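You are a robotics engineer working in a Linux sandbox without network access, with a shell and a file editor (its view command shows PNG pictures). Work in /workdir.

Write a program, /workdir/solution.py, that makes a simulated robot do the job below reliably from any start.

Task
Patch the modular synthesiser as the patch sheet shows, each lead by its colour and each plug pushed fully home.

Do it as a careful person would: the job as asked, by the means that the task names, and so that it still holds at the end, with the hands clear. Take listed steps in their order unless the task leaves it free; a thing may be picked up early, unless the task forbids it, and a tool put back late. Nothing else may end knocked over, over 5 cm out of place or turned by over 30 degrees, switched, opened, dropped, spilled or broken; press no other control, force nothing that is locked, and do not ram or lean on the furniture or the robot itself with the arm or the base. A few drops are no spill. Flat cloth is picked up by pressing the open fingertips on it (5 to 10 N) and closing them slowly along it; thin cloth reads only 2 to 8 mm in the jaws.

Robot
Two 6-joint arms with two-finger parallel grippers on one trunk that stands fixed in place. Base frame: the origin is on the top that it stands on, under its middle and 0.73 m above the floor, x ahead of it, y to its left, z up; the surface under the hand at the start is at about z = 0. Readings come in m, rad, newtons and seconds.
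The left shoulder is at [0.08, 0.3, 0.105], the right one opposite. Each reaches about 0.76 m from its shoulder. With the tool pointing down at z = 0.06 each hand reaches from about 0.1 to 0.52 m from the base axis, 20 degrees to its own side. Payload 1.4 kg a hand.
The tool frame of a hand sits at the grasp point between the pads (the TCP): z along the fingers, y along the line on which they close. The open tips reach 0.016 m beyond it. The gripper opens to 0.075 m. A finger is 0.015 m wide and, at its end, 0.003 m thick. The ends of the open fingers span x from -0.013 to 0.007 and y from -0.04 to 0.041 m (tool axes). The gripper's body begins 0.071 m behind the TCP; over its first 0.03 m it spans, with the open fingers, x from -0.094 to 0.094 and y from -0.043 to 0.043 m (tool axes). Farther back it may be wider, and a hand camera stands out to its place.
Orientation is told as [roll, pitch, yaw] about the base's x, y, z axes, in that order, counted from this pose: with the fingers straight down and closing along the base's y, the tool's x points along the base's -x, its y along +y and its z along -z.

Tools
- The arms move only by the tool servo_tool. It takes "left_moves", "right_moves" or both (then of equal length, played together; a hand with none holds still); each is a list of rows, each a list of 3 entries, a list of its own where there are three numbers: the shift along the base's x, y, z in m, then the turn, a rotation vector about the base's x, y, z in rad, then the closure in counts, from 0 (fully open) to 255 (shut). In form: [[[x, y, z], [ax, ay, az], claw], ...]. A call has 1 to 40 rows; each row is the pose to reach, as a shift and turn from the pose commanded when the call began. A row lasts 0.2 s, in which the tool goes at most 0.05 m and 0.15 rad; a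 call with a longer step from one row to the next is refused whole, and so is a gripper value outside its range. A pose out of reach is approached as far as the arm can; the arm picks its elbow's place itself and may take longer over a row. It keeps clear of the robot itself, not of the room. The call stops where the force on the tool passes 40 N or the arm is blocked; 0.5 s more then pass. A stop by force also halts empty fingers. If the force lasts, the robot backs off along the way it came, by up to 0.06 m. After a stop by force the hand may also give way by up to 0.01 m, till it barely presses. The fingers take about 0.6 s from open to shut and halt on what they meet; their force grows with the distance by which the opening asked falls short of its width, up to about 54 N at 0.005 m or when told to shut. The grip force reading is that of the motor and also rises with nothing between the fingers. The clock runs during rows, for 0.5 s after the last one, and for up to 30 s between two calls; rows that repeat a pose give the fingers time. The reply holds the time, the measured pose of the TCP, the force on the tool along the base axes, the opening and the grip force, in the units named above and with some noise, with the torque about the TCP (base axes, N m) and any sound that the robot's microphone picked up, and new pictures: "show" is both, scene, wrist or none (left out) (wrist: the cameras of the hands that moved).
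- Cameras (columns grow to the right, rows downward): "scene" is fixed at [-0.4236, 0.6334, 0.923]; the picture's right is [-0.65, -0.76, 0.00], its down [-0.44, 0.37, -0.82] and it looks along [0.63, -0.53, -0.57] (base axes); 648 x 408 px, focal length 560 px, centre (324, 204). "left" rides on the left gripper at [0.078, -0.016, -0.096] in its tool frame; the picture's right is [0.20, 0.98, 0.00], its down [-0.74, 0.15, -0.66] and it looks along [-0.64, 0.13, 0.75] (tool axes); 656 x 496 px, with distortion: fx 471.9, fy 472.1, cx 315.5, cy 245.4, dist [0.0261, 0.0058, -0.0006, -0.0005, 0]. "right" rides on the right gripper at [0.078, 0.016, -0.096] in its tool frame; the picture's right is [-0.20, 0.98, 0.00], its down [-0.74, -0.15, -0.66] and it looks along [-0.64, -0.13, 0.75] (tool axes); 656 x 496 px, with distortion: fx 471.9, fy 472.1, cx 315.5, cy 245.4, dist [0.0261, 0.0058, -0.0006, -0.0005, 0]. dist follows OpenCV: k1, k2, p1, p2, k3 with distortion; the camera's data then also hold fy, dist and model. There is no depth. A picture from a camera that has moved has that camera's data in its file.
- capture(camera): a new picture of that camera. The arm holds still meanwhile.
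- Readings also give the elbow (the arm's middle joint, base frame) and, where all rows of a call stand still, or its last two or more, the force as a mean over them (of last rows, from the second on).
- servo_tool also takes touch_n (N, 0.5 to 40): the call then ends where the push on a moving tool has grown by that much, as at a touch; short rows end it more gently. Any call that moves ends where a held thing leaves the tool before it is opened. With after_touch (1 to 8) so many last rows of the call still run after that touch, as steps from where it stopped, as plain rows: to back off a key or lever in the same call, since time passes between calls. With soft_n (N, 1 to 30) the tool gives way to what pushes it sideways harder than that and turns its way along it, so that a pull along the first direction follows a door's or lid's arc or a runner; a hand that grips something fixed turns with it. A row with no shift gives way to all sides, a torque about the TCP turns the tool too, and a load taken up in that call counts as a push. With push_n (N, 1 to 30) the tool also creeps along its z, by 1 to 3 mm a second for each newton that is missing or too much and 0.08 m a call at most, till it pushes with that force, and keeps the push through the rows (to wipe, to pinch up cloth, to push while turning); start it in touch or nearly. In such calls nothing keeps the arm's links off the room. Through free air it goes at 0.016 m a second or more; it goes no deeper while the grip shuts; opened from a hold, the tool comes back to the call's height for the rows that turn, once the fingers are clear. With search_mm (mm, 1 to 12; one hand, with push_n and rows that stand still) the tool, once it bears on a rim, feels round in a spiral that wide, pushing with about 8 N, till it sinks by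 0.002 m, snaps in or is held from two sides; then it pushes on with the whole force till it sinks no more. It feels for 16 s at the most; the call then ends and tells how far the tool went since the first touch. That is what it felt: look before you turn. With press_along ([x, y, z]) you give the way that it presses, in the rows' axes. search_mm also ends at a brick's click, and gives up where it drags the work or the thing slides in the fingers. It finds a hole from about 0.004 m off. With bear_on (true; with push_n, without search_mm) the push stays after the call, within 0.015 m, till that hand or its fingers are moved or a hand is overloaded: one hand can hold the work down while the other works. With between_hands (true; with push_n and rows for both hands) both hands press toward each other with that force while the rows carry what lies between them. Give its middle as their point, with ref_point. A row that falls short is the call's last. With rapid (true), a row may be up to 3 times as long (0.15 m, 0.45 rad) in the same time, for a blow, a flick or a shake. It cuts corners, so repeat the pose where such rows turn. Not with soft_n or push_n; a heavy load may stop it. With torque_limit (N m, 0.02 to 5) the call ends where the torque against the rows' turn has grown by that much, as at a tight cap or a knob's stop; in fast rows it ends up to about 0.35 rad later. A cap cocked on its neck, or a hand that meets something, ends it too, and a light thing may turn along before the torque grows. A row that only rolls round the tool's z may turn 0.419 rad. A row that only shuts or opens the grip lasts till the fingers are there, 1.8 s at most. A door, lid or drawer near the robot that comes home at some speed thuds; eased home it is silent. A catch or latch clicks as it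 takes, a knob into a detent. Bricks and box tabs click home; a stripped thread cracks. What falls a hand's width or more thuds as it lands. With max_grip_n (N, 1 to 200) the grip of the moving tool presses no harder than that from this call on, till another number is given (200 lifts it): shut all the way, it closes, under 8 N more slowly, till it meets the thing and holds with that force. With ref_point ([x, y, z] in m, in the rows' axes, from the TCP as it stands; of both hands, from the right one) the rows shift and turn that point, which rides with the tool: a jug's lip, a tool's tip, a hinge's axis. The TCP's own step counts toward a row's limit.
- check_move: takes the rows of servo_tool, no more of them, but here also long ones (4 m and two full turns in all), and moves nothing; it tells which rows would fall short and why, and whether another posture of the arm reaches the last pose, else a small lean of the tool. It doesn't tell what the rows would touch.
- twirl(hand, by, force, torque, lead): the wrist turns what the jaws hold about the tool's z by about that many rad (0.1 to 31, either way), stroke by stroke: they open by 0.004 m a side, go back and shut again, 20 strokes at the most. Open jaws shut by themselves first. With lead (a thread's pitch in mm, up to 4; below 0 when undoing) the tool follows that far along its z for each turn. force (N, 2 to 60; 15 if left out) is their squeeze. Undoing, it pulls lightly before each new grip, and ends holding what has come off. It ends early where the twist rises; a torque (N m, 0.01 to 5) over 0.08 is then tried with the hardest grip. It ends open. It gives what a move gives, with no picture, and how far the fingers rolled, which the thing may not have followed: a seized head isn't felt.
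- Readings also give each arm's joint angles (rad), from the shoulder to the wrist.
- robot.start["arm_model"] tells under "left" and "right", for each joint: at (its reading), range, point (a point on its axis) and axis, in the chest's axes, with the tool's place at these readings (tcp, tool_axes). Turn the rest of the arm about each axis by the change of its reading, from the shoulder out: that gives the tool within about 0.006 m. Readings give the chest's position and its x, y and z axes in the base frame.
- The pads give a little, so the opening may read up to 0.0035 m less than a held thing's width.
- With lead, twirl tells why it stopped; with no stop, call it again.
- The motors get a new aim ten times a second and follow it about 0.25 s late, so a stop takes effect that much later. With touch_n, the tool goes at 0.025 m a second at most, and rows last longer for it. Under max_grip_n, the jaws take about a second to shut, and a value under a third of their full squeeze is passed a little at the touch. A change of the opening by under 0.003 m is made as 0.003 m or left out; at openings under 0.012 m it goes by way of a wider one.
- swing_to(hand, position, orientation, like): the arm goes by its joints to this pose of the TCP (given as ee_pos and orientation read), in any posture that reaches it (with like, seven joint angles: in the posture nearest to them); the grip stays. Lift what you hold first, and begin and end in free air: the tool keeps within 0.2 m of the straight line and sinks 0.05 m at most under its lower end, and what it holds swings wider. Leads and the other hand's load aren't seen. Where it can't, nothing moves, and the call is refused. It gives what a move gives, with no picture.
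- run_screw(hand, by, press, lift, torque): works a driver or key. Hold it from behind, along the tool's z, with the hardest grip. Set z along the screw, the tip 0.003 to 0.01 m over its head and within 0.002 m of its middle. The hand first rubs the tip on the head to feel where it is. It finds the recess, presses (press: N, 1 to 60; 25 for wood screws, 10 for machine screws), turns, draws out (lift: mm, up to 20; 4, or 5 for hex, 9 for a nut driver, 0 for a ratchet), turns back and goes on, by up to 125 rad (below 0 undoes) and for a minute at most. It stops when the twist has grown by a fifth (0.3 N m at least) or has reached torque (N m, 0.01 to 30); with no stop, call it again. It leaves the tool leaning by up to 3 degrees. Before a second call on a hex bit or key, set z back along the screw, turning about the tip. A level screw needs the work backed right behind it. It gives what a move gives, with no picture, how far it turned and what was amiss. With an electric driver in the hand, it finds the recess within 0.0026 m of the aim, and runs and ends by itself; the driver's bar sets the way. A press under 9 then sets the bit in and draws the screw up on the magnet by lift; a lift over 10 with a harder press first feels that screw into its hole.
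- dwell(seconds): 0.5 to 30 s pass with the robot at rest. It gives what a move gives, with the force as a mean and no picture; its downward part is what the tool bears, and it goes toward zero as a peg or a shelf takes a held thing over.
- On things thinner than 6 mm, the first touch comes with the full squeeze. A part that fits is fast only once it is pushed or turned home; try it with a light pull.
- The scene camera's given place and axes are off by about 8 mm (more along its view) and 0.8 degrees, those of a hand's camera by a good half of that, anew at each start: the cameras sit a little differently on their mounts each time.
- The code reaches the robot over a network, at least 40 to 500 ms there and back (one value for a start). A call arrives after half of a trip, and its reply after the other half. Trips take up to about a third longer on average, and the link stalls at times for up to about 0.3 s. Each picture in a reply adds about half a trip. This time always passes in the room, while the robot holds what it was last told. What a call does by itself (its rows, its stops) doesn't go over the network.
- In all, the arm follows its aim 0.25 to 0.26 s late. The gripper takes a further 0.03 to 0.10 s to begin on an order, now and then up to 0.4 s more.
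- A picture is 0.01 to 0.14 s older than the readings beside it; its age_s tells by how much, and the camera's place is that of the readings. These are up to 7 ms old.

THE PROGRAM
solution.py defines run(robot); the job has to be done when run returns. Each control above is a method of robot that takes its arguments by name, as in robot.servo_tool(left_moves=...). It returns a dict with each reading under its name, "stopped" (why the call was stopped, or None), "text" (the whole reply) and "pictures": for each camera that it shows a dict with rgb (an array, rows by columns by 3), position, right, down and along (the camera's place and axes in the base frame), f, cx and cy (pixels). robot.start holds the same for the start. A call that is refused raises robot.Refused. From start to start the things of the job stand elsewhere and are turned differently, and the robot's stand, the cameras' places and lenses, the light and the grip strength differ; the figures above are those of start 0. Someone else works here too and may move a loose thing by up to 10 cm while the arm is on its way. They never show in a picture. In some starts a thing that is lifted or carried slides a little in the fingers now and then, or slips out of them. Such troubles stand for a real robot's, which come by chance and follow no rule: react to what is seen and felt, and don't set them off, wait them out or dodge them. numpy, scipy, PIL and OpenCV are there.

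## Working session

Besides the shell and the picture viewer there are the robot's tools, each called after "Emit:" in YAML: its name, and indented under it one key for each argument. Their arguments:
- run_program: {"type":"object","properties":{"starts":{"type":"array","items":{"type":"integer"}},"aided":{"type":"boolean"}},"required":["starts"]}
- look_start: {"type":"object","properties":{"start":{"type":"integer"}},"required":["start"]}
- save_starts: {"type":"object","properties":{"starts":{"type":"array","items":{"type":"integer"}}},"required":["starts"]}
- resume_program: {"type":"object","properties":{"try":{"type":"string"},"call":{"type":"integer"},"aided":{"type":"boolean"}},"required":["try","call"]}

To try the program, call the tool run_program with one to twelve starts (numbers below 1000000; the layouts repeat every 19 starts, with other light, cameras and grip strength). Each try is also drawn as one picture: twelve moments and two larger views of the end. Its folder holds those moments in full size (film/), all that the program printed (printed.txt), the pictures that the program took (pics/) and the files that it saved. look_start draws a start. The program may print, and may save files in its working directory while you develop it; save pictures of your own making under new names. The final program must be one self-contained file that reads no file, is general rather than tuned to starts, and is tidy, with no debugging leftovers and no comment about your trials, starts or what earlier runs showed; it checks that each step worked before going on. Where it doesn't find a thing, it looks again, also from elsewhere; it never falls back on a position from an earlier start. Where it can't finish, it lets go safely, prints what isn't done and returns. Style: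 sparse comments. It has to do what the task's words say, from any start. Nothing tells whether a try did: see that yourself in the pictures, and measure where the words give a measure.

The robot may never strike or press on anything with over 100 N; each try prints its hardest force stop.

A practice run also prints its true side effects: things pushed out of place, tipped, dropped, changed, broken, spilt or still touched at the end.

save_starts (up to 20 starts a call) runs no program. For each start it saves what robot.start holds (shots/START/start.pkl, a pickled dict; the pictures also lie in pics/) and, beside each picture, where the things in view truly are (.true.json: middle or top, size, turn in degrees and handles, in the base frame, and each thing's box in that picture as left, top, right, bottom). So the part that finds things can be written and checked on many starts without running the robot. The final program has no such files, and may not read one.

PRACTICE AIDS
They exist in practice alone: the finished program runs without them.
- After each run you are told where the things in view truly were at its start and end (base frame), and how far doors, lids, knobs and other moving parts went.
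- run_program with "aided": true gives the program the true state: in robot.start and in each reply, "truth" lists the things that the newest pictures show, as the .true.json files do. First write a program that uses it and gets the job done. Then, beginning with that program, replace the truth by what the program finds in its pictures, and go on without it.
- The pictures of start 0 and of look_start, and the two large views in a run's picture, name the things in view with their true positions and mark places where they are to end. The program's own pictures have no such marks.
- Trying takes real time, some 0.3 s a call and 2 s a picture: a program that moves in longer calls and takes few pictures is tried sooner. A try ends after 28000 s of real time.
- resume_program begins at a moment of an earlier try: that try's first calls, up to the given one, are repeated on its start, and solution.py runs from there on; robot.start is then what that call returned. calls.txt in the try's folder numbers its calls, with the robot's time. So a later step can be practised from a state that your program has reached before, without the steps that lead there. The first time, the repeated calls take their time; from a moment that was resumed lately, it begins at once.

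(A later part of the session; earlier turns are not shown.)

```bash
cd /workdir && cat src/b_vision.py
```

```text
def disc(size):
    return cv2.getStructuringElement(cv2.MORPH_ELLIPSE, (size, size))


class View:
    """A picture, with the camera's place p and axes R in the base frame."""

    def __init__(self, picture, p, R, gains, fingers=()):
        self.p, self.R = p, R
        self.rgb = picture["rgb"].astype(np.float32) * np.float32(gains)
        self.f = picture["f"]
        self.K = np.array([[self.f, 0, picture["cx"]], [0, picture.get("fy", self.f), picture["cy"]], [0, 0, 1.0]])
        self.dist = np.array(picture.get("dist", np.zeros(5)), float)
        self.smooth = cv2.GaussianBlur(self.rgb, (0, 0), 0.7)
        self.grey = self.smooth.mean(2)
        self.hsv = cv2.cvtColor(self.smooth / 255, cv2.COLOR_RGB2HSV)
        self.hand = cv2.dilate(self.silhouettes(fingers), disc(5))

    def silhouettes(self, solids):
        mask = np.zeros(self.grey.shape, np.uint8)
        for points in solids:
            uv = self.pixels(points[self.depth(points) > 0.015])
            if len(uv) > 2:
                cv2.fillConvexPoly(mask, cv2.convexHull(uv.round().astype(np.int32)), 1)
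        return mask

    def rays(self, uv):
        flat = cv2.undistortPoints(np.asarray(uv, float).reshape(-1, 1, 2), self.K, self.dist).reshape(-1, 2)
        return np.c_[flat, np.ones(len(flat))] @ self.R.T

    def on_plane(self, uv, point, normal=UP):
        rays = self.rays(uv)
        return self.p + rays * ((point - self.p) @ normal / np.minimum(rays @ normal, -1e-3))[:, None]

    def depth(self, points):
        return (points - self.p) @ self.R[:, 2]

    def lens(self, local):
        z = np.maximum(local[..., 2], 1e-3)
        x, y = local[..., 0] / z, local[..., 1] / z
        k1, k2, p1, p2, k3 = self.dist
        r = np.minimum(x * x + y * y, 4)
        gain = 1 + r * (k1 + r * (k2 + r * k3))
        u = x * gain + 2 * p1 * x * y + p2 * (r + 2 * x * x)
        v = y * gain + p1 * (r + 2 * y * y) + 2 * p2 * x * y
        return np.stack([u * self.K[0, 0] + self.K[0, 2], v * self.K[1, 1] + self.K[1, 2]], -1)

    def pixels(self, points):
        return self.lens((points - self.p) @ self.R)

    def inside(self, uv, border=0):
        rows, columns = self.grey.shape
        return ((uv >= border) & (uv <= np.array([columns, rows]) - 1 - border)).all(-1)

    def sees(self, points, border=5):
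        uv = self.pixels(points)
        return (self.depth(points) > 0.03) & self.inside(uv, border) & (sample(self.hand, uv) < 0.5)

    def mask(self, colour, dimmest=0.1):
        low, high, saturation = COLOURS[colour]
        hue = (self.hsv[..., 0] - low) % 360
        return ((hue < high - low) & (self.hsv[..., 1] > saturation) & (self.hsv[..., 2] > dimmest)).astype(np.uint8)

    def dark(self):
        return ((self.grey < 85) & (self.smooth.max(2) - self.smooth.min(2) < 22)).astype(np.uint8)


def sample(image, uv):
    flat = np.clip(uv, -9, 9999).astype(np.float32).reshape(1, -1, 2)
    values = cv2.remap(image.astype(np.float32, copy=False), flat[..., 0], flat[..., 1], cv2.INTER_LINEAR)
    return values.reshape(np.shape(uv)[:-1] + image.shape[2:])


def find_fingertip(dark, near):
    """The end of the dark finger that comes into the picture from below."""
    u, v = np.round(near).astype(int)
    window = cv2.morphologyEx(dark[v - 50:v + 70, u - 70:u + 70], cv2.MORPH_OPEN, np.ones((3, 3), np.uint8))
    labels = cv2.connectedComponents(window)[1]
    bottom = labels[-1][labels[-1] > 0]
    if not len(bottom):
        return None
    finger = labels == np.bincount(bottom).argmax()
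    widths = finger.sum(1)
    top = np.argmax(widths > 0)
    if not 0 < top < 100 or not 7 < widths[top + 4] < 20 or not 15 < widths[top + 15] < 36:
        return None
    columns = np.nonzero(finger[top + 1:top + 5])[1]
    return np.array([u - 70 + columns.mean(), v - 50 + top + 0.5 - min(widths[top] / 7, 1)])


def find_rings(view):
    """Grey rings round a dark hole on a light ground: column, row and width in pixels."""
    ground = cv2.morphologyEx(cv2.GaussianBlur(view.grey, (0, 0), 1.2), cv2.MORPH_CLOSE, np.ones((71, 71), np.uint8))
    shade = view.grey / np.maximum(ground, 1)
    turns = np.linspace(0, 2 * np.pi, 32, endpoint=False)
    radii = np.linspace(0, 1.4, 29)
    rings = []
    for threshold in (0.8, 0.72, 0.62):
        for outline in cv2.findContours((shade < threshold).astype(np.uint8), cv2.RETR_LIST, cv2.CHAIN_APPROX_NONE)[0]:
            if not 16 < len(outline) < 260:
                continue
            centre, (a, b), slant = cv2.fitEllipse(outline)
            if min(a, b) < max(3.5, 0.18 * max(a, b)) or abs(cv2.contourArea(outline) / (np.pi * a * b / 4) - 1) > 0.12:
                continue
            if any(norm(np.subtract(centre, ring[:2])) < ring[2] / 2 for ring in rings):
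                continue
            spokes = np.c_[(a / 2 + 0.4) * np.cos(turns), (b / 2 + 0.4) * np.sin(turns)] @ yawed(rad(slant))[:2, :2].T
            profile = sample(shade, centre + spokes[:, None] * radii[:, None])
            core, band, outer = profile[:, :4].mean(), np.median(profile[:, 14:17]), np.median(profile[:, 25:])
            if core > band - 0.08 or band > outer - 0.15 or profile[:, 15].std() > 0.08 or profile[:, 25].std() > 0.09:
                continue
            edge = radii[16] + 0.05 * (np.clip((outer - profile[:, 16:26]) / (outer - band), 0, 1).sum(1) - 0.5)
            centre, size, _ = cv2.fitEllipse((centre + spokes * edge[:, None]).astype(np.float32))
            rings.append((*centre, max(size)))
    return np.array(rings).reshape(-1, 3)


def refine_pose(view, points, uv, R, t):
    turn, shift = cv2.solvePnPRefineLM(np.ascontiguousarray(points), np.ascontiguousarray(uv), view.K, view.dist,
                                       rotvec(R).reshape(3, 1), t.reshape(3, 1).copy())
    return rot(turn.ravel()), shift.ravel()


def grid_matches(view, uv, origin, axes, scale=1.0, slack=1.2):
    """Ways to lay the jacks' pattern over marks that lie near a plane, fullest first: (jacks, marks, place, axes)."""
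    if len(uv) < 4:
        return []
    spots = (view.on_plane(uv, origin, axes[:, 2]) - origin) @ axes @ [1, 1j, 0]
    pattern = JACKS * scale
    grid = pattern @ [1, 1j, 0]
    guesses = {}
    for a in spots:
        for turn in np.r_[(spots - a) / (1j * COLUMN), (spots - a) / ROW] / scale:
            if 0.7 < abs(turn) < 1.4 and abs(np.angle(turn)) < 0.75:
                for node in grid:
                    gaps = abs((a + (grid - node) * turn)[:, None] - spots)
                    hit = np.nonzero(gaps.min(1) < 0.011)[0]
                    if len(hit) >= 4:
                        guesses[tuple(hit), tuple(gaps.argmin(1)[hit])] = a - node * turn, np.angle(turn)
    found = {}
    for (hit, seen), (centre, yaw) in sorted(guesses.items(), key=lambda guess: -len(guess[0][0]))[:60]:
        R, t = view.R.T @ axes @ yawed(yaw), view.R.T @ (origin + axes @ [centre.real, centre.imag, 0] - view.p)
        for tolerance in (6, 2 * slack, slack):
            R, t = refine_pose(view, pattern[list(hit)], uv[list(seen)], R, t)
            gaps = norm(view.lens(pattern @ R.T + t)[:, None] - uv, axis=2)
            hit = np.nonzero(gaps.min(1) < tolerance)[0]
            seen = gaps.argmin(1)[hit]
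            if len(hit) < 4:
                break
        if len(hit) >= 4 and (view.R @ R)[:, 2] @ axes[:, 2] > 0.97:
            found[tuple(hit), tuple(seen)] = hit, seen, view.p + view.R @ t, view.R @ R
    return sorted(found.values(), key=lambda match: -len(match[0]))


def panel_rings(view):
    rings = find_rings(view)
    if not len(rings):
        return rings[:, :2]
    depths = view.depth(view.on_plane(rings[:, :2], PANEL_Z * UP))
    return rings[abs(rings[:, 2] * depths / view.f / 0.012 - 1) < 0.35, :2]


def read_sheet(view, origin, axes):
    """The drawing's place and axes and, if all of it is in view, the jacks of each colour."""
    size = 0.017 * view.f / view.depth(origin)
    marks, colours = list(find_rings(view)[:, :2]), {}
    for colour in COLOURS:
        dots = cv2.morphologyEx(view.mask(colour), cv2.MORPH_OPEN, disc(int(0.4 * size) | 1))
        for middle in cv2.connectedComponentsWithStats(dots)[3][1:]:
            colours[len(marks)] = colour
            marks.append(middle)
    matches = grid_matches(view, np.array(marks), origin, axes, SHEET_SCALE, slack=2.5)
    if not matches or (len(matches) > 1 and len(matches[1][0]) == len(matches[0][0])):
        return None
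    jacks, seen, p, R = matches[0]
    patch = {}
    for jack, mark in zip(jacks, seen):
        if mark in colours:
            patch.setdefault(colours[mark], []).append(int(jack))
    nodes = SHEET_SCALE * JACKS @ R.T + p
    dotted = sum(sample(view.mask(colour), view.pixels(nodes)) > 0.5 for colour in COLOURS).sum()
    whole = view.sees(nodes).all() and dotted == 2 * len(patch) and all(len(pair) == 2 for pair in patch.values())
    return p, R, patch if whole else {}


def local_mean(image, where, sigma):
    weight = where.astype(np.float32)
    total = cv2.GaussianBlur(image * weight[..., None], (0, 0), sigma)
    return total / (cv2.GaussianBlur(weight, (0, 0), sigma)[..., None] + 1e-6)


class Outline:
    """How far each pixel is covered by one colour, to fit plugs to."""

    def __init__(self, view, colour, dimmest=0.1):
        self.view, self.saturation = view, COLOURS[colour][2]
        self.mask = cv2.morphologyEx(view.mask(colour, dimmest), cv2.MORPH_OPEN, np.ones((2, 2), np.uint8), anchor=(0, 0))
        self.mask = cv2.morphologyEx(view.mask(colour, dimmest) & cv2.dilate(self.mask, disc(5)), cv2.MORPH_CLOSE, disc(5))
        core, outside = cv2.erode(self.mask, disc(3)), cv2.dilate(self.mask, disc(7)) == 0
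        behind = local_mean(view.rgb, outside, 2.0)
        span = local_mean(view.rgb, core, 2.0) - behind
        self.cover = np.clip(((view.smooth - behind) * span).sum(2) / ((span * span).sum(2) + 1), 0, 1)
        self.cover[outside] = 0
        self.cover[cv2.erode(core, disc(3)) > 0] = 1
        self.known = cv2.dilate(view.hand & (self.mask == 0), disc(5)) == 0

    def distance(self, uv, centre, axis):
        """How far outside a plug's silhouette these pixels lie."""
        across = unit(np.cross(axis, self.view.p - centre))
        turns = np.linspace(0, 2 * np.pi, 24, endpoint=False)
        circle = np.outer(np.cos(turns), across) + np.outer(np.sin(turns), np.cross(axis, across))
        nearest = np.inf
        for part in PLUG:
            rim = self.view.pixels(centre + part[:, :1, None] * axis + part[:, 1:, None] * circle).reshape(-1, 2)
            hull = rim[cv2.convexHull(rim.astype(np.float32), returnPoints=False).ravel()]
            normals = (np.roll(hull, -1, axis=0) - hull)[:, ::-1] * [1, -1]
            normals /= norm(normals, axis=1, keepdims=True) + 1e-12
            nearest = np.minimum(nearest, (uv @ normals.T - (hull * normals).sum(1)).max(1))
        return nearest

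    def band(self, centre, axis, reach, step):
        """The pixels near a plug's outline, their distance from it, and which of them can be seen."""
        ends = self.view.pixels(np.array([centre + 0.013 * axis, centre - 0.026 * axis]))
        extra = 1.3 * BODY_R * self.view.f / self.view.depth(centre) + reach
        low, high = np.clip([ends.min(0) - extra, ends.max(0) + extra], -100, 800).astype(int)
        uv = np.mgrid[low[0]:high[0] + 1:step, low[1]:high[1] + 1:step].reshape(2, -1).T
        uv = uv[((uv - ends[1]) @ (ends[0] - ends[1]) > 0) | (norm(uv - ends.mean(0), axis=1) < extra)]
        distance = self.distance(uv, centre, axis)
        uv, distance = uv[abs(distance) < reach], distance[abs(distance) < reach]
        seen = self.view.inside(uv)
        seen[seen] = self.known[uv[seen, 1], uv[seen, 0]]
        return uv, distance, seen

    def fit(self, pose_of, x, prior, blurs=(0.2, 0.12, 0.06, 0.03, 0.0)):
        """The parameters x whose plug, as pose_of gives it, fits the colour's edges best."""
        x = np.array(x, float)
        for blur in blurs:
            centre, axis = pose_of(x)
            if not 0.06 < self.view.depth(centre) < 0.8:
                break
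            soft = max(blur * 2 * BODY_R * self.view.f / self.view.depth(centre), 0.7)
            step = max(1, int(soft))
            uv, _, seen = self.band(centre, axis, 3 * soft + 1, step)
            uv = uv[seen]
            if len(uv) < 20:
                break
            cover = self.cover[uv[:, 1], uv[:, 0]]

            def residuals(y):
                model = 0.5 - 0.5 * np.tanh(self.distance(uv, *pose_of(y)) / (2 * soft))
                return np.r_[(model - cover) * step * 1.2 / np.sqrt(soft), prior(y)]

            for _ in range(3):
                r = residuals(x)
                J = np.array([(residuals(x + 1e-6 * e) - r) / 1e-6 for e in np.eye(len(x))]).T
                change = np.linalg.lstsq(J, -r, rcond=None)[0]
                x = next((x + k * change for k in (0.8, 0.3) if norm(residuals(x + k * change)) < norm(r)), x)
        return x

    def judge(self, centre, axis):
        """The share of a plug's outline that is in view, and the share of that which doesn't fit."""
        if not 0.06 < self.view.depth(centre) < 0.8:
            return 0.0, 1.0
        slack = max(0.0004 * self.view.f / self.view.depth(centre), 0.8)
        uv, distance, seen = self.band(centre, axis, 3.5 * slack, 1)
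        clear = seen & (abs(distance) > slack)
        if clear.sum() < 20:
            return 0.0, 1.0
        return seen.mean(), np.mean((self.cover[uv[clear, 1], uv[clear, 0]] > 0.5) != (distance[clear] < 0))

    def plugs(self, ignored):
        """The plugs in view, as (centre, axis toward the pin), and the places of what may be more of them."""
        view = self.view
        rows, columns = np.nonzero(self.mask)
        if not len(rows):
            return [], []
        uv = np.c_[columns, rows]
        thickness = cv2.distanceTransform(self.mask, cv2.DIST_L2, 5)[rows, columns]
        depths = np.minimum(view.depth(view.on_plane(uv, BODY_R * UP)), 0.5)
        core = np.zeros_like(self.mask)
        core[rows, columns] = thickness * depths / view.f > 0.0043
        count, labels = cv2.connectedComponents(core & (ignored == 0))
        plugs, hints = [], []
        for label in range(1, count):
            part = labels[rows, columns] == label
            widest = thickness[part].max()
            part &= thickness > 0.75 * widest
            if part.sum() < 10 or view.hsv[rows[part], columns[part], 1].mean() < self.saturation + 0.04:
                continue
            ray = view.rays(uv[part].mean(0))[0]
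            middle = view.p + ray * min(BODY_R * view.f / widest, depths[part].mean())
            if middle[2] > 0.12 or view.depth(middle) > 0.48:
                continue
            spread = np.cov(view.on_plane(uv[part], middle)[:, :2].T)
            plug = self.best_plug(middle, heading(np.linalg.eigh(spread)[1][:, 1]))
            if plug is None:
                hints.append(middle)
            elif all(norm(plug[0] - other[0]) > 0.008 for other in plugs):
                plugs.append(plug)
        return plugs, hints

    def misfit(self, uv, centre, axis):
        model = 0.5 - 0.5 * np.tanh(self.distance(uv, centre, axis) / 1.4)
        return ((model - self.cover[uv[:, 1], uv[:, 0]]) ** 2).sum()

    def best_plug(self, middle, azimuth):
        def pose_of(x):
            return x[:3], direction(x[3], x[4])

        sight = unit(middle - self.view.p)
        across = unit(direction(azimuth) - sight * (direction(azimuth) @ sight))
        fits = []
        for turn in rad([25, -25, 155, -155]):
            axis = across * np.cos(turn) + sight * np.sin(turn)
            guess = np.r_[middle, heading(axis), np.arcsin(axis[2])]
            plug = pose_of(self.fit(pose_of, guess, lambda x: (x - guess) / [0.02, 0.02, 0.01, 1, 0.4]))
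            seen, wrong = self.judge(*plug)
            if seen > 0.75 and wrong < 0.07 and -0.02 < plug[0][2] < 0.12:
                fits.append(plug)
        if not fits:
            return None
        uv, _, seen = self.band(*fits[0], 6, 1)
        self.dbg=[(round(self.misfit(uv[seen], *plug)),round(np.degrees(np.arcsin(plug[1][2])))) for plug in fits] #DBG
        return min(fits, key=lambda plug: self.misfit(uv[seen], *plug))


def in_hand(x):
    """A held plug's centre and axis in the tool's frame, from its place, its slant and its skew."""
    return x[:3], np.array([np.sin(x[3]) * np.cos(x[4]), np.sin(x[4]), np.cos(x[3]) * np.cos(x[4])])


def find_pin_end(view, centre, axis):
    """The pixel where a plug's pin ends, if it stands out from what is behind it."""
    across = unit(np.cross(axis, view.p - centre))
    along = PIN_END + np.arange(-32, 33) * 0.00025
    line = centre + np.outer(along, axis)
    strips = [sample(view.smooth, view.pixels(line + across * offset)) for offset in (-0.003, -0.0005, 0.0005, 0.003)]
    pin = (strips[1] + strips[2]) / 2
    contrast = np.minimum(norm(pin - strips[0], axis=1), norm(pin - strips[3], axis=1))
    drop = np.convolve(contrast, np.r_[-np.ones(8), 0, np.ones(8)] / 8, "valid")
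    end = drop.argmax() + 8
    before, after = contrast[end - 8:end - 2].mean(), contrast[end + 3:end + 9].mean()
    return view.pixels(line[end]) if before > max(18, 3 * after) and 8 < end < len(along) - 9 else None
```

```bash
cd /workdir && cat src/d_scene.py dev/dbg.py dev/mk.sh dev/n.sh dev/ed.py dev/ld.py
```

```text
class Panel:
    """The synthesiser's place, and a map of the print on its face by which a hand's camera finds its own place."""

    CELL = 0.0005

    def __init__(self):
        self.p, self.R = np.array([0.28, 0.0, PANEL_Z]), np.eye(3)
        self.sightings = []
        x, y = np.mgrid[-0.082:0.05:self.CELL, -0.154:0.154:self.CELL]
        self.cells = np.dstack([x, y, 0 * x])
        self.print = np.ones(x.shape, np.float32)
        self.sharpness = np.zeros(x.shape, np.float32)

    def at(self, x, y, z=0.0):
        return self.p + self.R @ [x, y, z]

    def local(self, points):
        return (points - self.p) @ self.R

    def jack(self, index):
        return self.at(*JACKS[index])

    def place(self, p, R):
        self.p, self.R = level(p) + PANEL_Z * UP, yawed(heading(R[:, 0]))

    def sight(self, arm, view):
        """Look for the jacks in a view, and note them if there is no doubt which is which."""
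        uv = panel_rings(view)
        matches = grid_matches(view, uv, PANEL_Z * UP, np.eye(3))
        best = [match for match in matches if len(match[0]) == len(matches[0][0])]
        if not best:
            return False
        jacks, seen, p, R = min(best, key=lambda match: norm(match[2] - self.p))
        if not self.sightings:
            self.place(p, R)
        expected = any(sighting[0] is arm for sighting in self.sightings) and norm(p - self.p) < 0.02
        if not (len(jacks) >= 12 and len(best) == 1 or len(jacks) >= 6 and expected):
            return False
        self.sightings.append((arm, arm.read_joints(), view.lens, JACKS[jacks], uv[seen]))
        flat, _, sharpness = self.flatten(view, p, R)
        better = sharpness > self.sharpness
        self.print[better], self.sharpness[better] = flat[better], sharpness[better]
        return True

    def white_balance(self, view):
        points = self.cells[::8, ::8].reshape(-1, 3) @ self.R.T + self.p
        white = np.median(sample(view.smooth, view.pixels(points[view.sees(points)])), axis=0)
        return np.clip(white.mean() / white, 0.8, 1.25)

    def calibrate(self, arms):
        """Find the arms' joint offsets together with the panel's place."""
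        def residuals(x):
            errors = []
            for arm, q, lens, jacks, uv in self.sightings:
                p, R = arm.pose(q + (x[:6] if arm is arms[0] else x[6:12]))
                points = jacks @ yawed(x[14]).T + [x[12], x[13], PANEL_Z]
                errors.append((lens(((points - p) @ R - arm.eye) @ arm.eye_axes) - uv).ravel() / 4)
            return np.r_[np.concatenate(errors), (x[:12] - np.tile(USUAL_OFFSETS, 2)) / np.tile(OFFSET_SPREAD, 2)]

        x = least_squares(residuals, np.r_[arms[0].offsets, arms[1].offsets, self.p[:2], heading(self.R[:, 0])], loss="soft_l1").x
        arms[0].offsets, arms[1].offsets = x[:6], x[6:12]
        self.place(x[12:14], yawed(x[14]))

    def flatten(self, view, p, R):
        """The face as seen from above: its brightness, each cell's pixel, and pixels per mm (0 where it is hidden)."""
        points = self.cells @ R.T + p
        uv = np.clip(view.pixels(points), -99, 9999).astype(np.float32)
        coloured = (view.hsv[..., 1] > 0.3) & (view.smooth.max(2) - view.smooth.min(2) > 22)
        free = 1 - cv2.dilate(view.hand | coloured.astype(np.uint8), disc(5))
        seen = (cv2.remap(free, uv, None, cv2.INTER_NEAREST) > 0) & (view.depth(points) > 0.03)
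        grey = cv2.remap(view.grey, uv, None, cv2.INTER_LINEAR, borderMode=cv2.BORDER_REPLICATE)
        ground = cv2.blur(cv2.dilate(grey * seen, np.ones((31, 31), np.uint8)), (15, 15))
        flat = np.where(seen, np.minimum(grey / np.maximum(0.9 * ground, 1), 1), 1).astype(np.float32)
        return flat, uv, seen * 0.001 * view.f * abs((view.p - p) @ R[:, 2]) / ((points - view.p) ** 2).sum(2)

    def track(self, view):
        """The panel's place and axes as this view has them, or None."""
        corners = cv2.goodFeaturesToTrack(self.print, 400, 0.03, 9, blockSize=9).reshape(-1, 2).astype(int)

        def pose_of(x):
            turn = rot(x[3:])
            return view.p + turn @ (self.p - view.p) + x[:3], turn @ self.R

        x, half = np.zeros(6), 14
        for reach, scale in ((30, 3.0), (8, 1.0), (3, 0.5)):
            flat, uv, sharpness = self.flatten(view, *pose_of(x))
            pad = half + reach
            flat = np.pad(flat, pad, constant_values=1)
            printed = np.pad(np.where(sharpness > 0, self.print, np.float32(1)) if reach < 10 else self.print, half, constant_values=1)
            usable = cv2.blur((sharpness > 0.45).astype(np.float32), (2 * half, 2 * half)) > 0.8
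            points, pixels = [], []
            for column, row in corners[usable[corners[:, 1], corners[:, 0]]]:
                score = cv2.matchTemplate(flat[row:row + 2 * pad + 1, column:column + 2 * pad + 1],
                                          printed[row:row + 2 * half + 1, column:column + 2 * half + 1], cv2.TM_CCOEFF_NORMED)
                _, peak, _, (j, i) = cv2.minMaxLoc(score)
                if 0.65 < peak < 1 and 0 < min(i, j) and max(i, j) < 2 * reach:
                    fine = [(c - a) / (2 * (2 * b - a - c) + 1e-9) for a, b, c in (score[i, j - 1:j + 2], score[i - 1:i + 2, j])]
                    points.append(self.cells[row, column])
                    pixels.append(sample(uv, np.array([column + j - reach, row + i - reach]) + fine))
            if len(points) < 6:
                return None

            def errors(y):
                p, R = pose_of(y)
                return view.pixels(np.array(points) @ R.T + p) - pixels

            for width in (6 * scale, scale):
                x = least_squares(lambda y: np.r_[errors(y).ravel() / width, y[:3] / 0.006, y[3:] / 0.02], x,
                                  loss="cauchy", x_scale=[1, 1, 1, 8, 8, 8]).x
            good = norm(errors(x), axis=1) < 3 * scale
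        return pose_of(x) if good.sum() >= max(6, 0.4 * usable[corners[:, 1], corners[:, 0]].sum()) else None


def box_distance(points, middle, half):
    beyond = abs(points - middle) - half
    return norm(np.maximum(beyond, 0), axis=-1) + np.minimum(beyond.max(-1), 0)


class Room:
    """What the arms have to keep clear of, and ways through it."""

    def __init__(self, arms):
        self.arms = arms
        self.panel = Panel()
        self.sheet = None
        self.wall = 0.0
        self.seated = {}

    def sheet_pose(self):
        """The place and axes of the drawing on the patch sheet."""
        if self.sheet is None:
            return self.panel.at(0.22, 0, 0.1), self.panel.R @ rot([0, SHEET_LEAN - np.pi / 2, 0])
        return self.sheet

    def distance(self, points):
        local = self.panel.local(points)
        p, R = self.sheet_pose()
        page = (points - p) @ R
        behind = (points - p) @ unit(level(R[:, 0]))
        posts = [((0.063, (2.5 - column) * COLUMN, 0), (0.009, 0.009, 0.016)) for column in range(6)]
        posts += [(JACKS[jack], (0.006, 0.006, 0.04)) for jack in self.seated]
        middles, halves = np.array(posts + [((0, 0, -0.03), (HALF_DEPTH, HALF_WIDTH, 0.03)),
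                                            ((0, 0, -PANEL_Z), (HALF_DEPTH + 0.02, HALF_WIDTH + 0.02, 0.008))]).swapaxes(0, 1)
        return np.min([points[:, 2], box_distance(local[:, None], middles, halves).min(1),
                       np.max([page[:, 2], abs(page[:, 1]) - 0.21, points[:, 2] - 0.265, behind - 0.11], axis=0) - 0.008,
                       max(self.wall, 0.13) - behind,
                       np.hypot(np.maximum(points[:, 0] + 0.15 * points[:, 2], 0), points[:, 1]) - 0.05,
                       np.maximum(0.52 - abs(points[:, 1] - p[1]), 0.3 - points[:, 0])], axis=0)

    def clearance(self, arm, q, opening=0.012):
        middles, radii = arm.spheres(q, opening)
        other = self.arms[arm is self.arms[0]]
        others, sizes = (part[-21:] for part in other.spheres(other.read("joint angles")[JOINTS] + other.offsets, 0))
        apart = norm(middles[-21:, None] - others, axis=2) - radii[-21:, None] - sizes
        return min((self.distance(middles[:-2]) - radii[:-2]).min(), apart.min() - 0.01)

    def raised(self, arm, q, height):
        return arm.shifted(q, max(height - arm.pose(q)[0][2], 0) * UP, weight=0.02)

    def travel(self, arm, goal, height=0.0, claw=None, step=0.035):
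        """Go to these joint angles by a clear way, crossing over at that height or higher."""
        start, best = arm.aimed_joints(), None
        opening = max(arm.read("opening"), 0 if claw is None else MAX_OPENING * (1 - claw / 255))
        needed = min(0.008, self.clearance(arm, start, opening), self.clearance(arm, goal, opening)) - 0.001
        for top, inward in ((0, 0), (0.1, 0), (0.16, 0), (0.16, 0.06), (0.22, 0), (0.2, 0.12), (0.3, 0), (0.3, 0.15)):
            stations = [self.raised(arm, q, max(top, height)) for q in (start, goal)]
            middle = self.raised(arm, np.mean(stations, axis=0), max(top, height))
            if inward:
                middle = arm.shifted(middle, inward * unit(level(arm.base - arm.pose(middle)[0])), weight=0.02)
            path = arm.through([q for q in (stations[0], middle, stations[1]) if min(norm(q - start), norm(q - goal)) > 0.02] + [goal], step)
            room = min(self.clearance(arm, q, opening) for q in path)
            if best is None or room > best[0]:
                best = room, path
            if room >= needed:
                break
        if best[0] < needed - 0.012 or not arm.send(best[1], claw):
            D('TRAVEL FAILED',best[0],needed) #DBG
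            return False
        arm.trim()
        return True

    def viewpoint(self, arm, target, distance, azimuth, slope, opening=0.0):
        """Joint angles from which the camera sees the target, if it can toward that azimuth and that far from straight down."""
        options = [((turn / 50) ** 2 + ((lean + 25 - np.degrees(slope)) / 22) ** 2 + 6 * np.log(zoom) ** 2, turn, lean, zoom)
                   for turn in range(-135, 136, 15) for lean in range(-10, 71, 10) for zoom in (0.8, 1, 1.25, 1.55)]
        for _, turn, lean, zoom in sorted(options):
            R = facing(azimuth + rad(turn), rad(lean))
            eye = target - zoom * distance * (R @ unit(arm.eye_axes @ [0, -0.28, 1]))
            p = eye - R @ arm.eye
            over_panel = box_distance(self.panel.local(p)[:2], 0, np.array([HALF_DEPTH, HALF_WIDTH])) < 0.05
            if p[2] < (0.06 if not over_panel else 0.17 if self.seated else 0.11) or norm(level(p - arm.base)) < 0.13:
                continue
            if self.distance(np.linspace(eye, target, 12)[:-2]).min() < 0:
                continue
            q = arm.solve(p, R)
            if q is not None and self.clearance(arm, q, opening) > 0.015:
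                return q
        return None

    def look_at(self, arm, target, distance, azimuth, slope=rad(30), claw=255):
        q = self.viewpoint(arm, target, distance, azimuth, slope, MAX_OPENING * (1 - claw / 255))
        if q is None or not self.travel(arm, q, self.crossing_height(arm, q), claw):
            return None
        return arm.look()

    def crossing_height(self, arm, goal):
        """How high the tool has to stay on its way there, for the leads on the panel."""
        way = self.panel.local(np.linspace(arm.pose()[0], arm.pose(goal)[0], 8))
        near = box_distance(way[:, :2], 0, np.array([HALF_DEPTH, HALF_WIDTH])).min() < 0.04
        return 0.0 if norm(way[0] - way[-1]) < 0.03 else 0.06 if not near else 0.18 if self.seated else 0.11

    def park(self, arm):
        y = arm.side * max(0.33, arm.side * self.panel.p[1] + 0.38)
        q = arm.nearest([0.24, y, 0.16], facing(0, rad(10)))[0]
        return self.travel(arm, q, self.crossing_height(arm, q))


import pickle, sys, glob, time, traceback
np.set_printoptions(precision=4,suppress=True,linewidth=200)
LOG=[];MOV=[];NOTES=[];G=dict(calls=0,pics=0,job=None,t=0)
class Counting:
    def __init__(s,r): s.r=r; s.start=r.start; s.Refused=r.Refused
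    def __getattr__(s,n):
        f=getattr(s.r,n)
        def g(*a,**k):
            r=f(*a,**k);G['calls']+=1;G['pics']+=len(r.get('pictures') or {});G['t']=r.get('t',G['t'])
            odd=[l for l in r['text'].split('\n') if l and not l.startswith(('left_','right_','chest','head ','t:','left j','right j','stops so'))]
            if n!='capture' and (odd or r['stopped']): D('said',r['stopped'] or '',[o[:150] for o in odd if not r['stopped'] or r['stopped'] not in o])
            return r
        return g
def fmt(x):
    if isinstance(x,(float,np.floating)): return f'{x:.4g}'
    return str(x)
def D(*a): NOTES.append(f"[{len(LOG)} c{G['calls']} t{G['t']:.0f}] "+' '.join(fmt(x) for x in a))
def mm(v): return np.round(np.asarray(v)*1000,1)
def deg(v): return np.round(np.degrees(v),1)
_look=Arm.look
def look(self,tag=None):
    v=_look(self);f=sys._getframe(1)
    while f.f_code.co_name in('look_at',): f=f.f_back
    rd={k:x for k,x in self.readings.items() if k not in('pictures','text')}
    pic=self.readings['pictures'][self.name]
    rd['pictures']={self.name:{k:x for k,x in pic.items() if k!='rgb'}}
    LOG.append(dict(tag=tag or f.f_code.co_name,cam=self.name,vp=v.p,vR=v.R,gains=self.gains,pose=self.pose(),k=G['pics']-1,call=G['calls'],**rd))
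    return v
Arm.look=look
def scene(robot,tag=''):
    r=robot.capture(camera='scene'); LOG.append(dict(tag=tag,cam='scene',k=G['pics']-1,call=G['calls'],**r))
_send=Arm.send
def send(self,path,claw=None,**o):
    q0=self.joints();a0=self.aimed_joints();r=_send(self,path,claw,**o)
    MOV.append(dict(arm=self.name,q0=q0,a0=a0,a=self.aimed_joints(),rows=len(path),opt=o,n=len(LOG),call=G['calls'],q=self.joints(),F=self.read('contact_force'),ok=r,by=sys._getframe(1).f_code.co_name,by2=sys._getframe(2).f_code.co_name));return r
Arm.send=send
def state(a,tag=''):
    p,R=a.pose(); D(tag,f"p={mm(p)} z={R[:,2].round(2)} F={a.read('contact_force')} open={a.read('opening')} gf={a.read('gripper_force')}")
def truth(a,c,both=False):
    for t in a.readings.get('truth') or []:
        if t['name']==c+' patch plug' and (both or norm(np.array(t['centre'])-a.pose()[0])<0.05): D('      true',t['centre'],t['yaw'],t['tilt'],t['foot_top_z'])
def checkpoint(tag=''):
    j=G['job'];rb=j.arms[0].robot;rd=j.arms[0].readings;pics=rd['pictures']
    for a in j.arms:a.robot=None
    rd['pictures']={};si=j.panel.sightings;j.panel.sightings=[];ce=j.panel.cells;j.panel.cells=None
    pickle.dump(j,open(f"ck{G['calls']}.pkl",'wb'));D('CHECKPOINT',G['calls'],tag)
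    for a in j.arms:a.robot=rb
    rd['pictures']=pics;j.panel.sightings=si;j.panel.cells=ce
def restore(robot,run,call):
    class U(pickle.Unpickler):
        def find_class(s,m,n): return globals()[n] if n in('Job','Arm','Chain','Panel','Room') else super().find_class(m,n)
    j=U(open(glob.glob(f'/workdir/runs/{run}*/ck{call}.pkl')[0],'rb')).load()
    j.arms[0].readings.update(robot.start);j.panel.cells=Panel().cells
    for a in j.arms:a.robot=robot
    G['job']=j;G['calls']=call;return j
G.update(fails=0,maxfails=3,t0=time.time())
def failed(f):
    G['fails']+=f;D('FAIL' if f else 'OK','real',time.time()-G['t0'],'cpu',time.process_time())
    if G['fails']>=G['maxfails']: raise StopIteration
def dump():
    for l in LOG: l['total']=G['pics']
    pickle.dump(LOG,open('log.pkl','wb'));pickle.dump(MOV,open('mov.pkl','wb'));open('notes.txt','w').write('\n'.join(NOTES)+'\n')
import types
_m=sys.modules['sol']=types.ModuleType('sol')
for _c in(Job,Arm,Chain,Panel,Room): _c.__module__='sol';setattr(_m,_c.__name__,_c)
_init=Job.__init__
def init(self,robot): G['job']=self;_init(self,robot)
Job.__init__=init
main=run
def run(robot):
    try: main(Counting(robot))
    except StopIteration: print("gave up",G["job"].room.seated)
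    except Exception: D(traceback.format_exc());print(traceback.format_exc()[-900:])
    finally: dump()
cd /workdir; cat src/*.py dev/dbg.py "$@" > solution.py
sed 's/np.float64//g;s/array//g' /workdir/runs/$1*/notes.txt | tr -d '(),' | tr -s ' ' | sed 's/\[ /[/g;s/ \]/]/g' | cut -c1-${W:-170}
def sub(f,a,b):
    f='/workdir/src/'+{'a':'a_geom','b':'b_vision','c':'c_arm','d':'d_scene','e':'e_job'}[f]+'.py' if len(f)==1 else f
    s=open(f).read(); assert s.count(a)==1,(f,a,s.count(a)); open(f,'w').write(s.replace(a,b))
def swap(f,start,end,b):
    f='/workdir/src/'+{'a':'a_geom','b':'b_vision','c':'c_arm','d':'d_scene','e':'e_job'}[f]+'.py' if len(f)==1 else f
    s=open(f).read(); assert s.count(start)==1,(f,start,s.count(start)); i=s.index(start); j=s.index(end,i+1) if end else len(s); open(f,'w').write(s[:i]+b+s[j:])
def D(*a): print(*a)
mm=lambda v:np.round(np.asarray(v)*1000,1);deg=lambda v:np.round(np.degrees(v),1)
import glob as _g
for _f in sorted(_g.glob('/workdir/src/*.py')): exec(compile(open(_f).read(),_f,'exec'))
import pickle,sys,time,glob,re;sys.path.insert(0,'/workdir/dev');from mont import mont
np.set_printoptions(precision=4,suppress=True,linewidth=200)
def rundir(r): return glob.glob(f'/workdir/runs/{r}')[0] if glob.glob(f'/workdir/runs/{r}') else glob.glob(f'/workdir/runs/{r}*')[0]
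def load(r):
    L=pickle.load(open(rundir(r)+'/log.pkl','rb'))
    for l in L: l['dir']=rundir(r)
    return L
ST=pickle.load(open('/workdir/shots/9/start.pkl','rb'))
def pic(l):
    p=l['pictures'][l['cam']]
    if 'rgb' not in p: p=dict(p,rgb=cv2.imread(sorted(glob.glob(l['dir']+'/pics/*.png'),key=lambda f:int(re.findall(r'(\d+)_\w+.png',f)[0]))[l['k']-l['total']])[...,::-1].copy())
    return p
def armof(l):
    rd=dict(ST);rd['arm_model']=l.get('arm_model',rd['arm_model']);a=Arm(None,l['cam'],rd);rd.update(l);p,R=l['pose']
    q=a.read_joints();a.offsets=a.chain.inverse(p,R,q,0,-1)[0]-q;a.eye=R.T@(l['vp']-p);a.eye_axes=R.T@l['vR'];a.gains=l['gains'];return a
def vw(l): return armof(l).view(pic(l))
def bgr(l): return np.ascontiguousarray(pic(l)['rgb'][...,::-1])
def flip(im): return np.ascontiguousarray(im[::-1,::-1])
def draw_plug(im,o,ce,ax,col=(255,255,0)):
    uv,d,seen=o.band(ce,ax,0.5,1);ok=o.view.inside(uv)
    im[uv[ok,1],uv[ok,0]]=(0,0,255);im[uv[seen,1],uv[seen,0]]=col
    cv2.circle(im,tuple(o.view.pixels(ce+PIN_END*ax).round().astype(int)),1,col,-1)
def ckpt(run,call):
    class U(pickle.Unpickler):
        def find_class(s,m,n): return globals()[n] if n in('Job','Arm','Chain','Panel','Room') else super().find_class(m,n)
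    j=U(open(rundir(run)+f'/ck{call}.pkl','rb')).load();j.panel.cells=Panel().cells;return j
```

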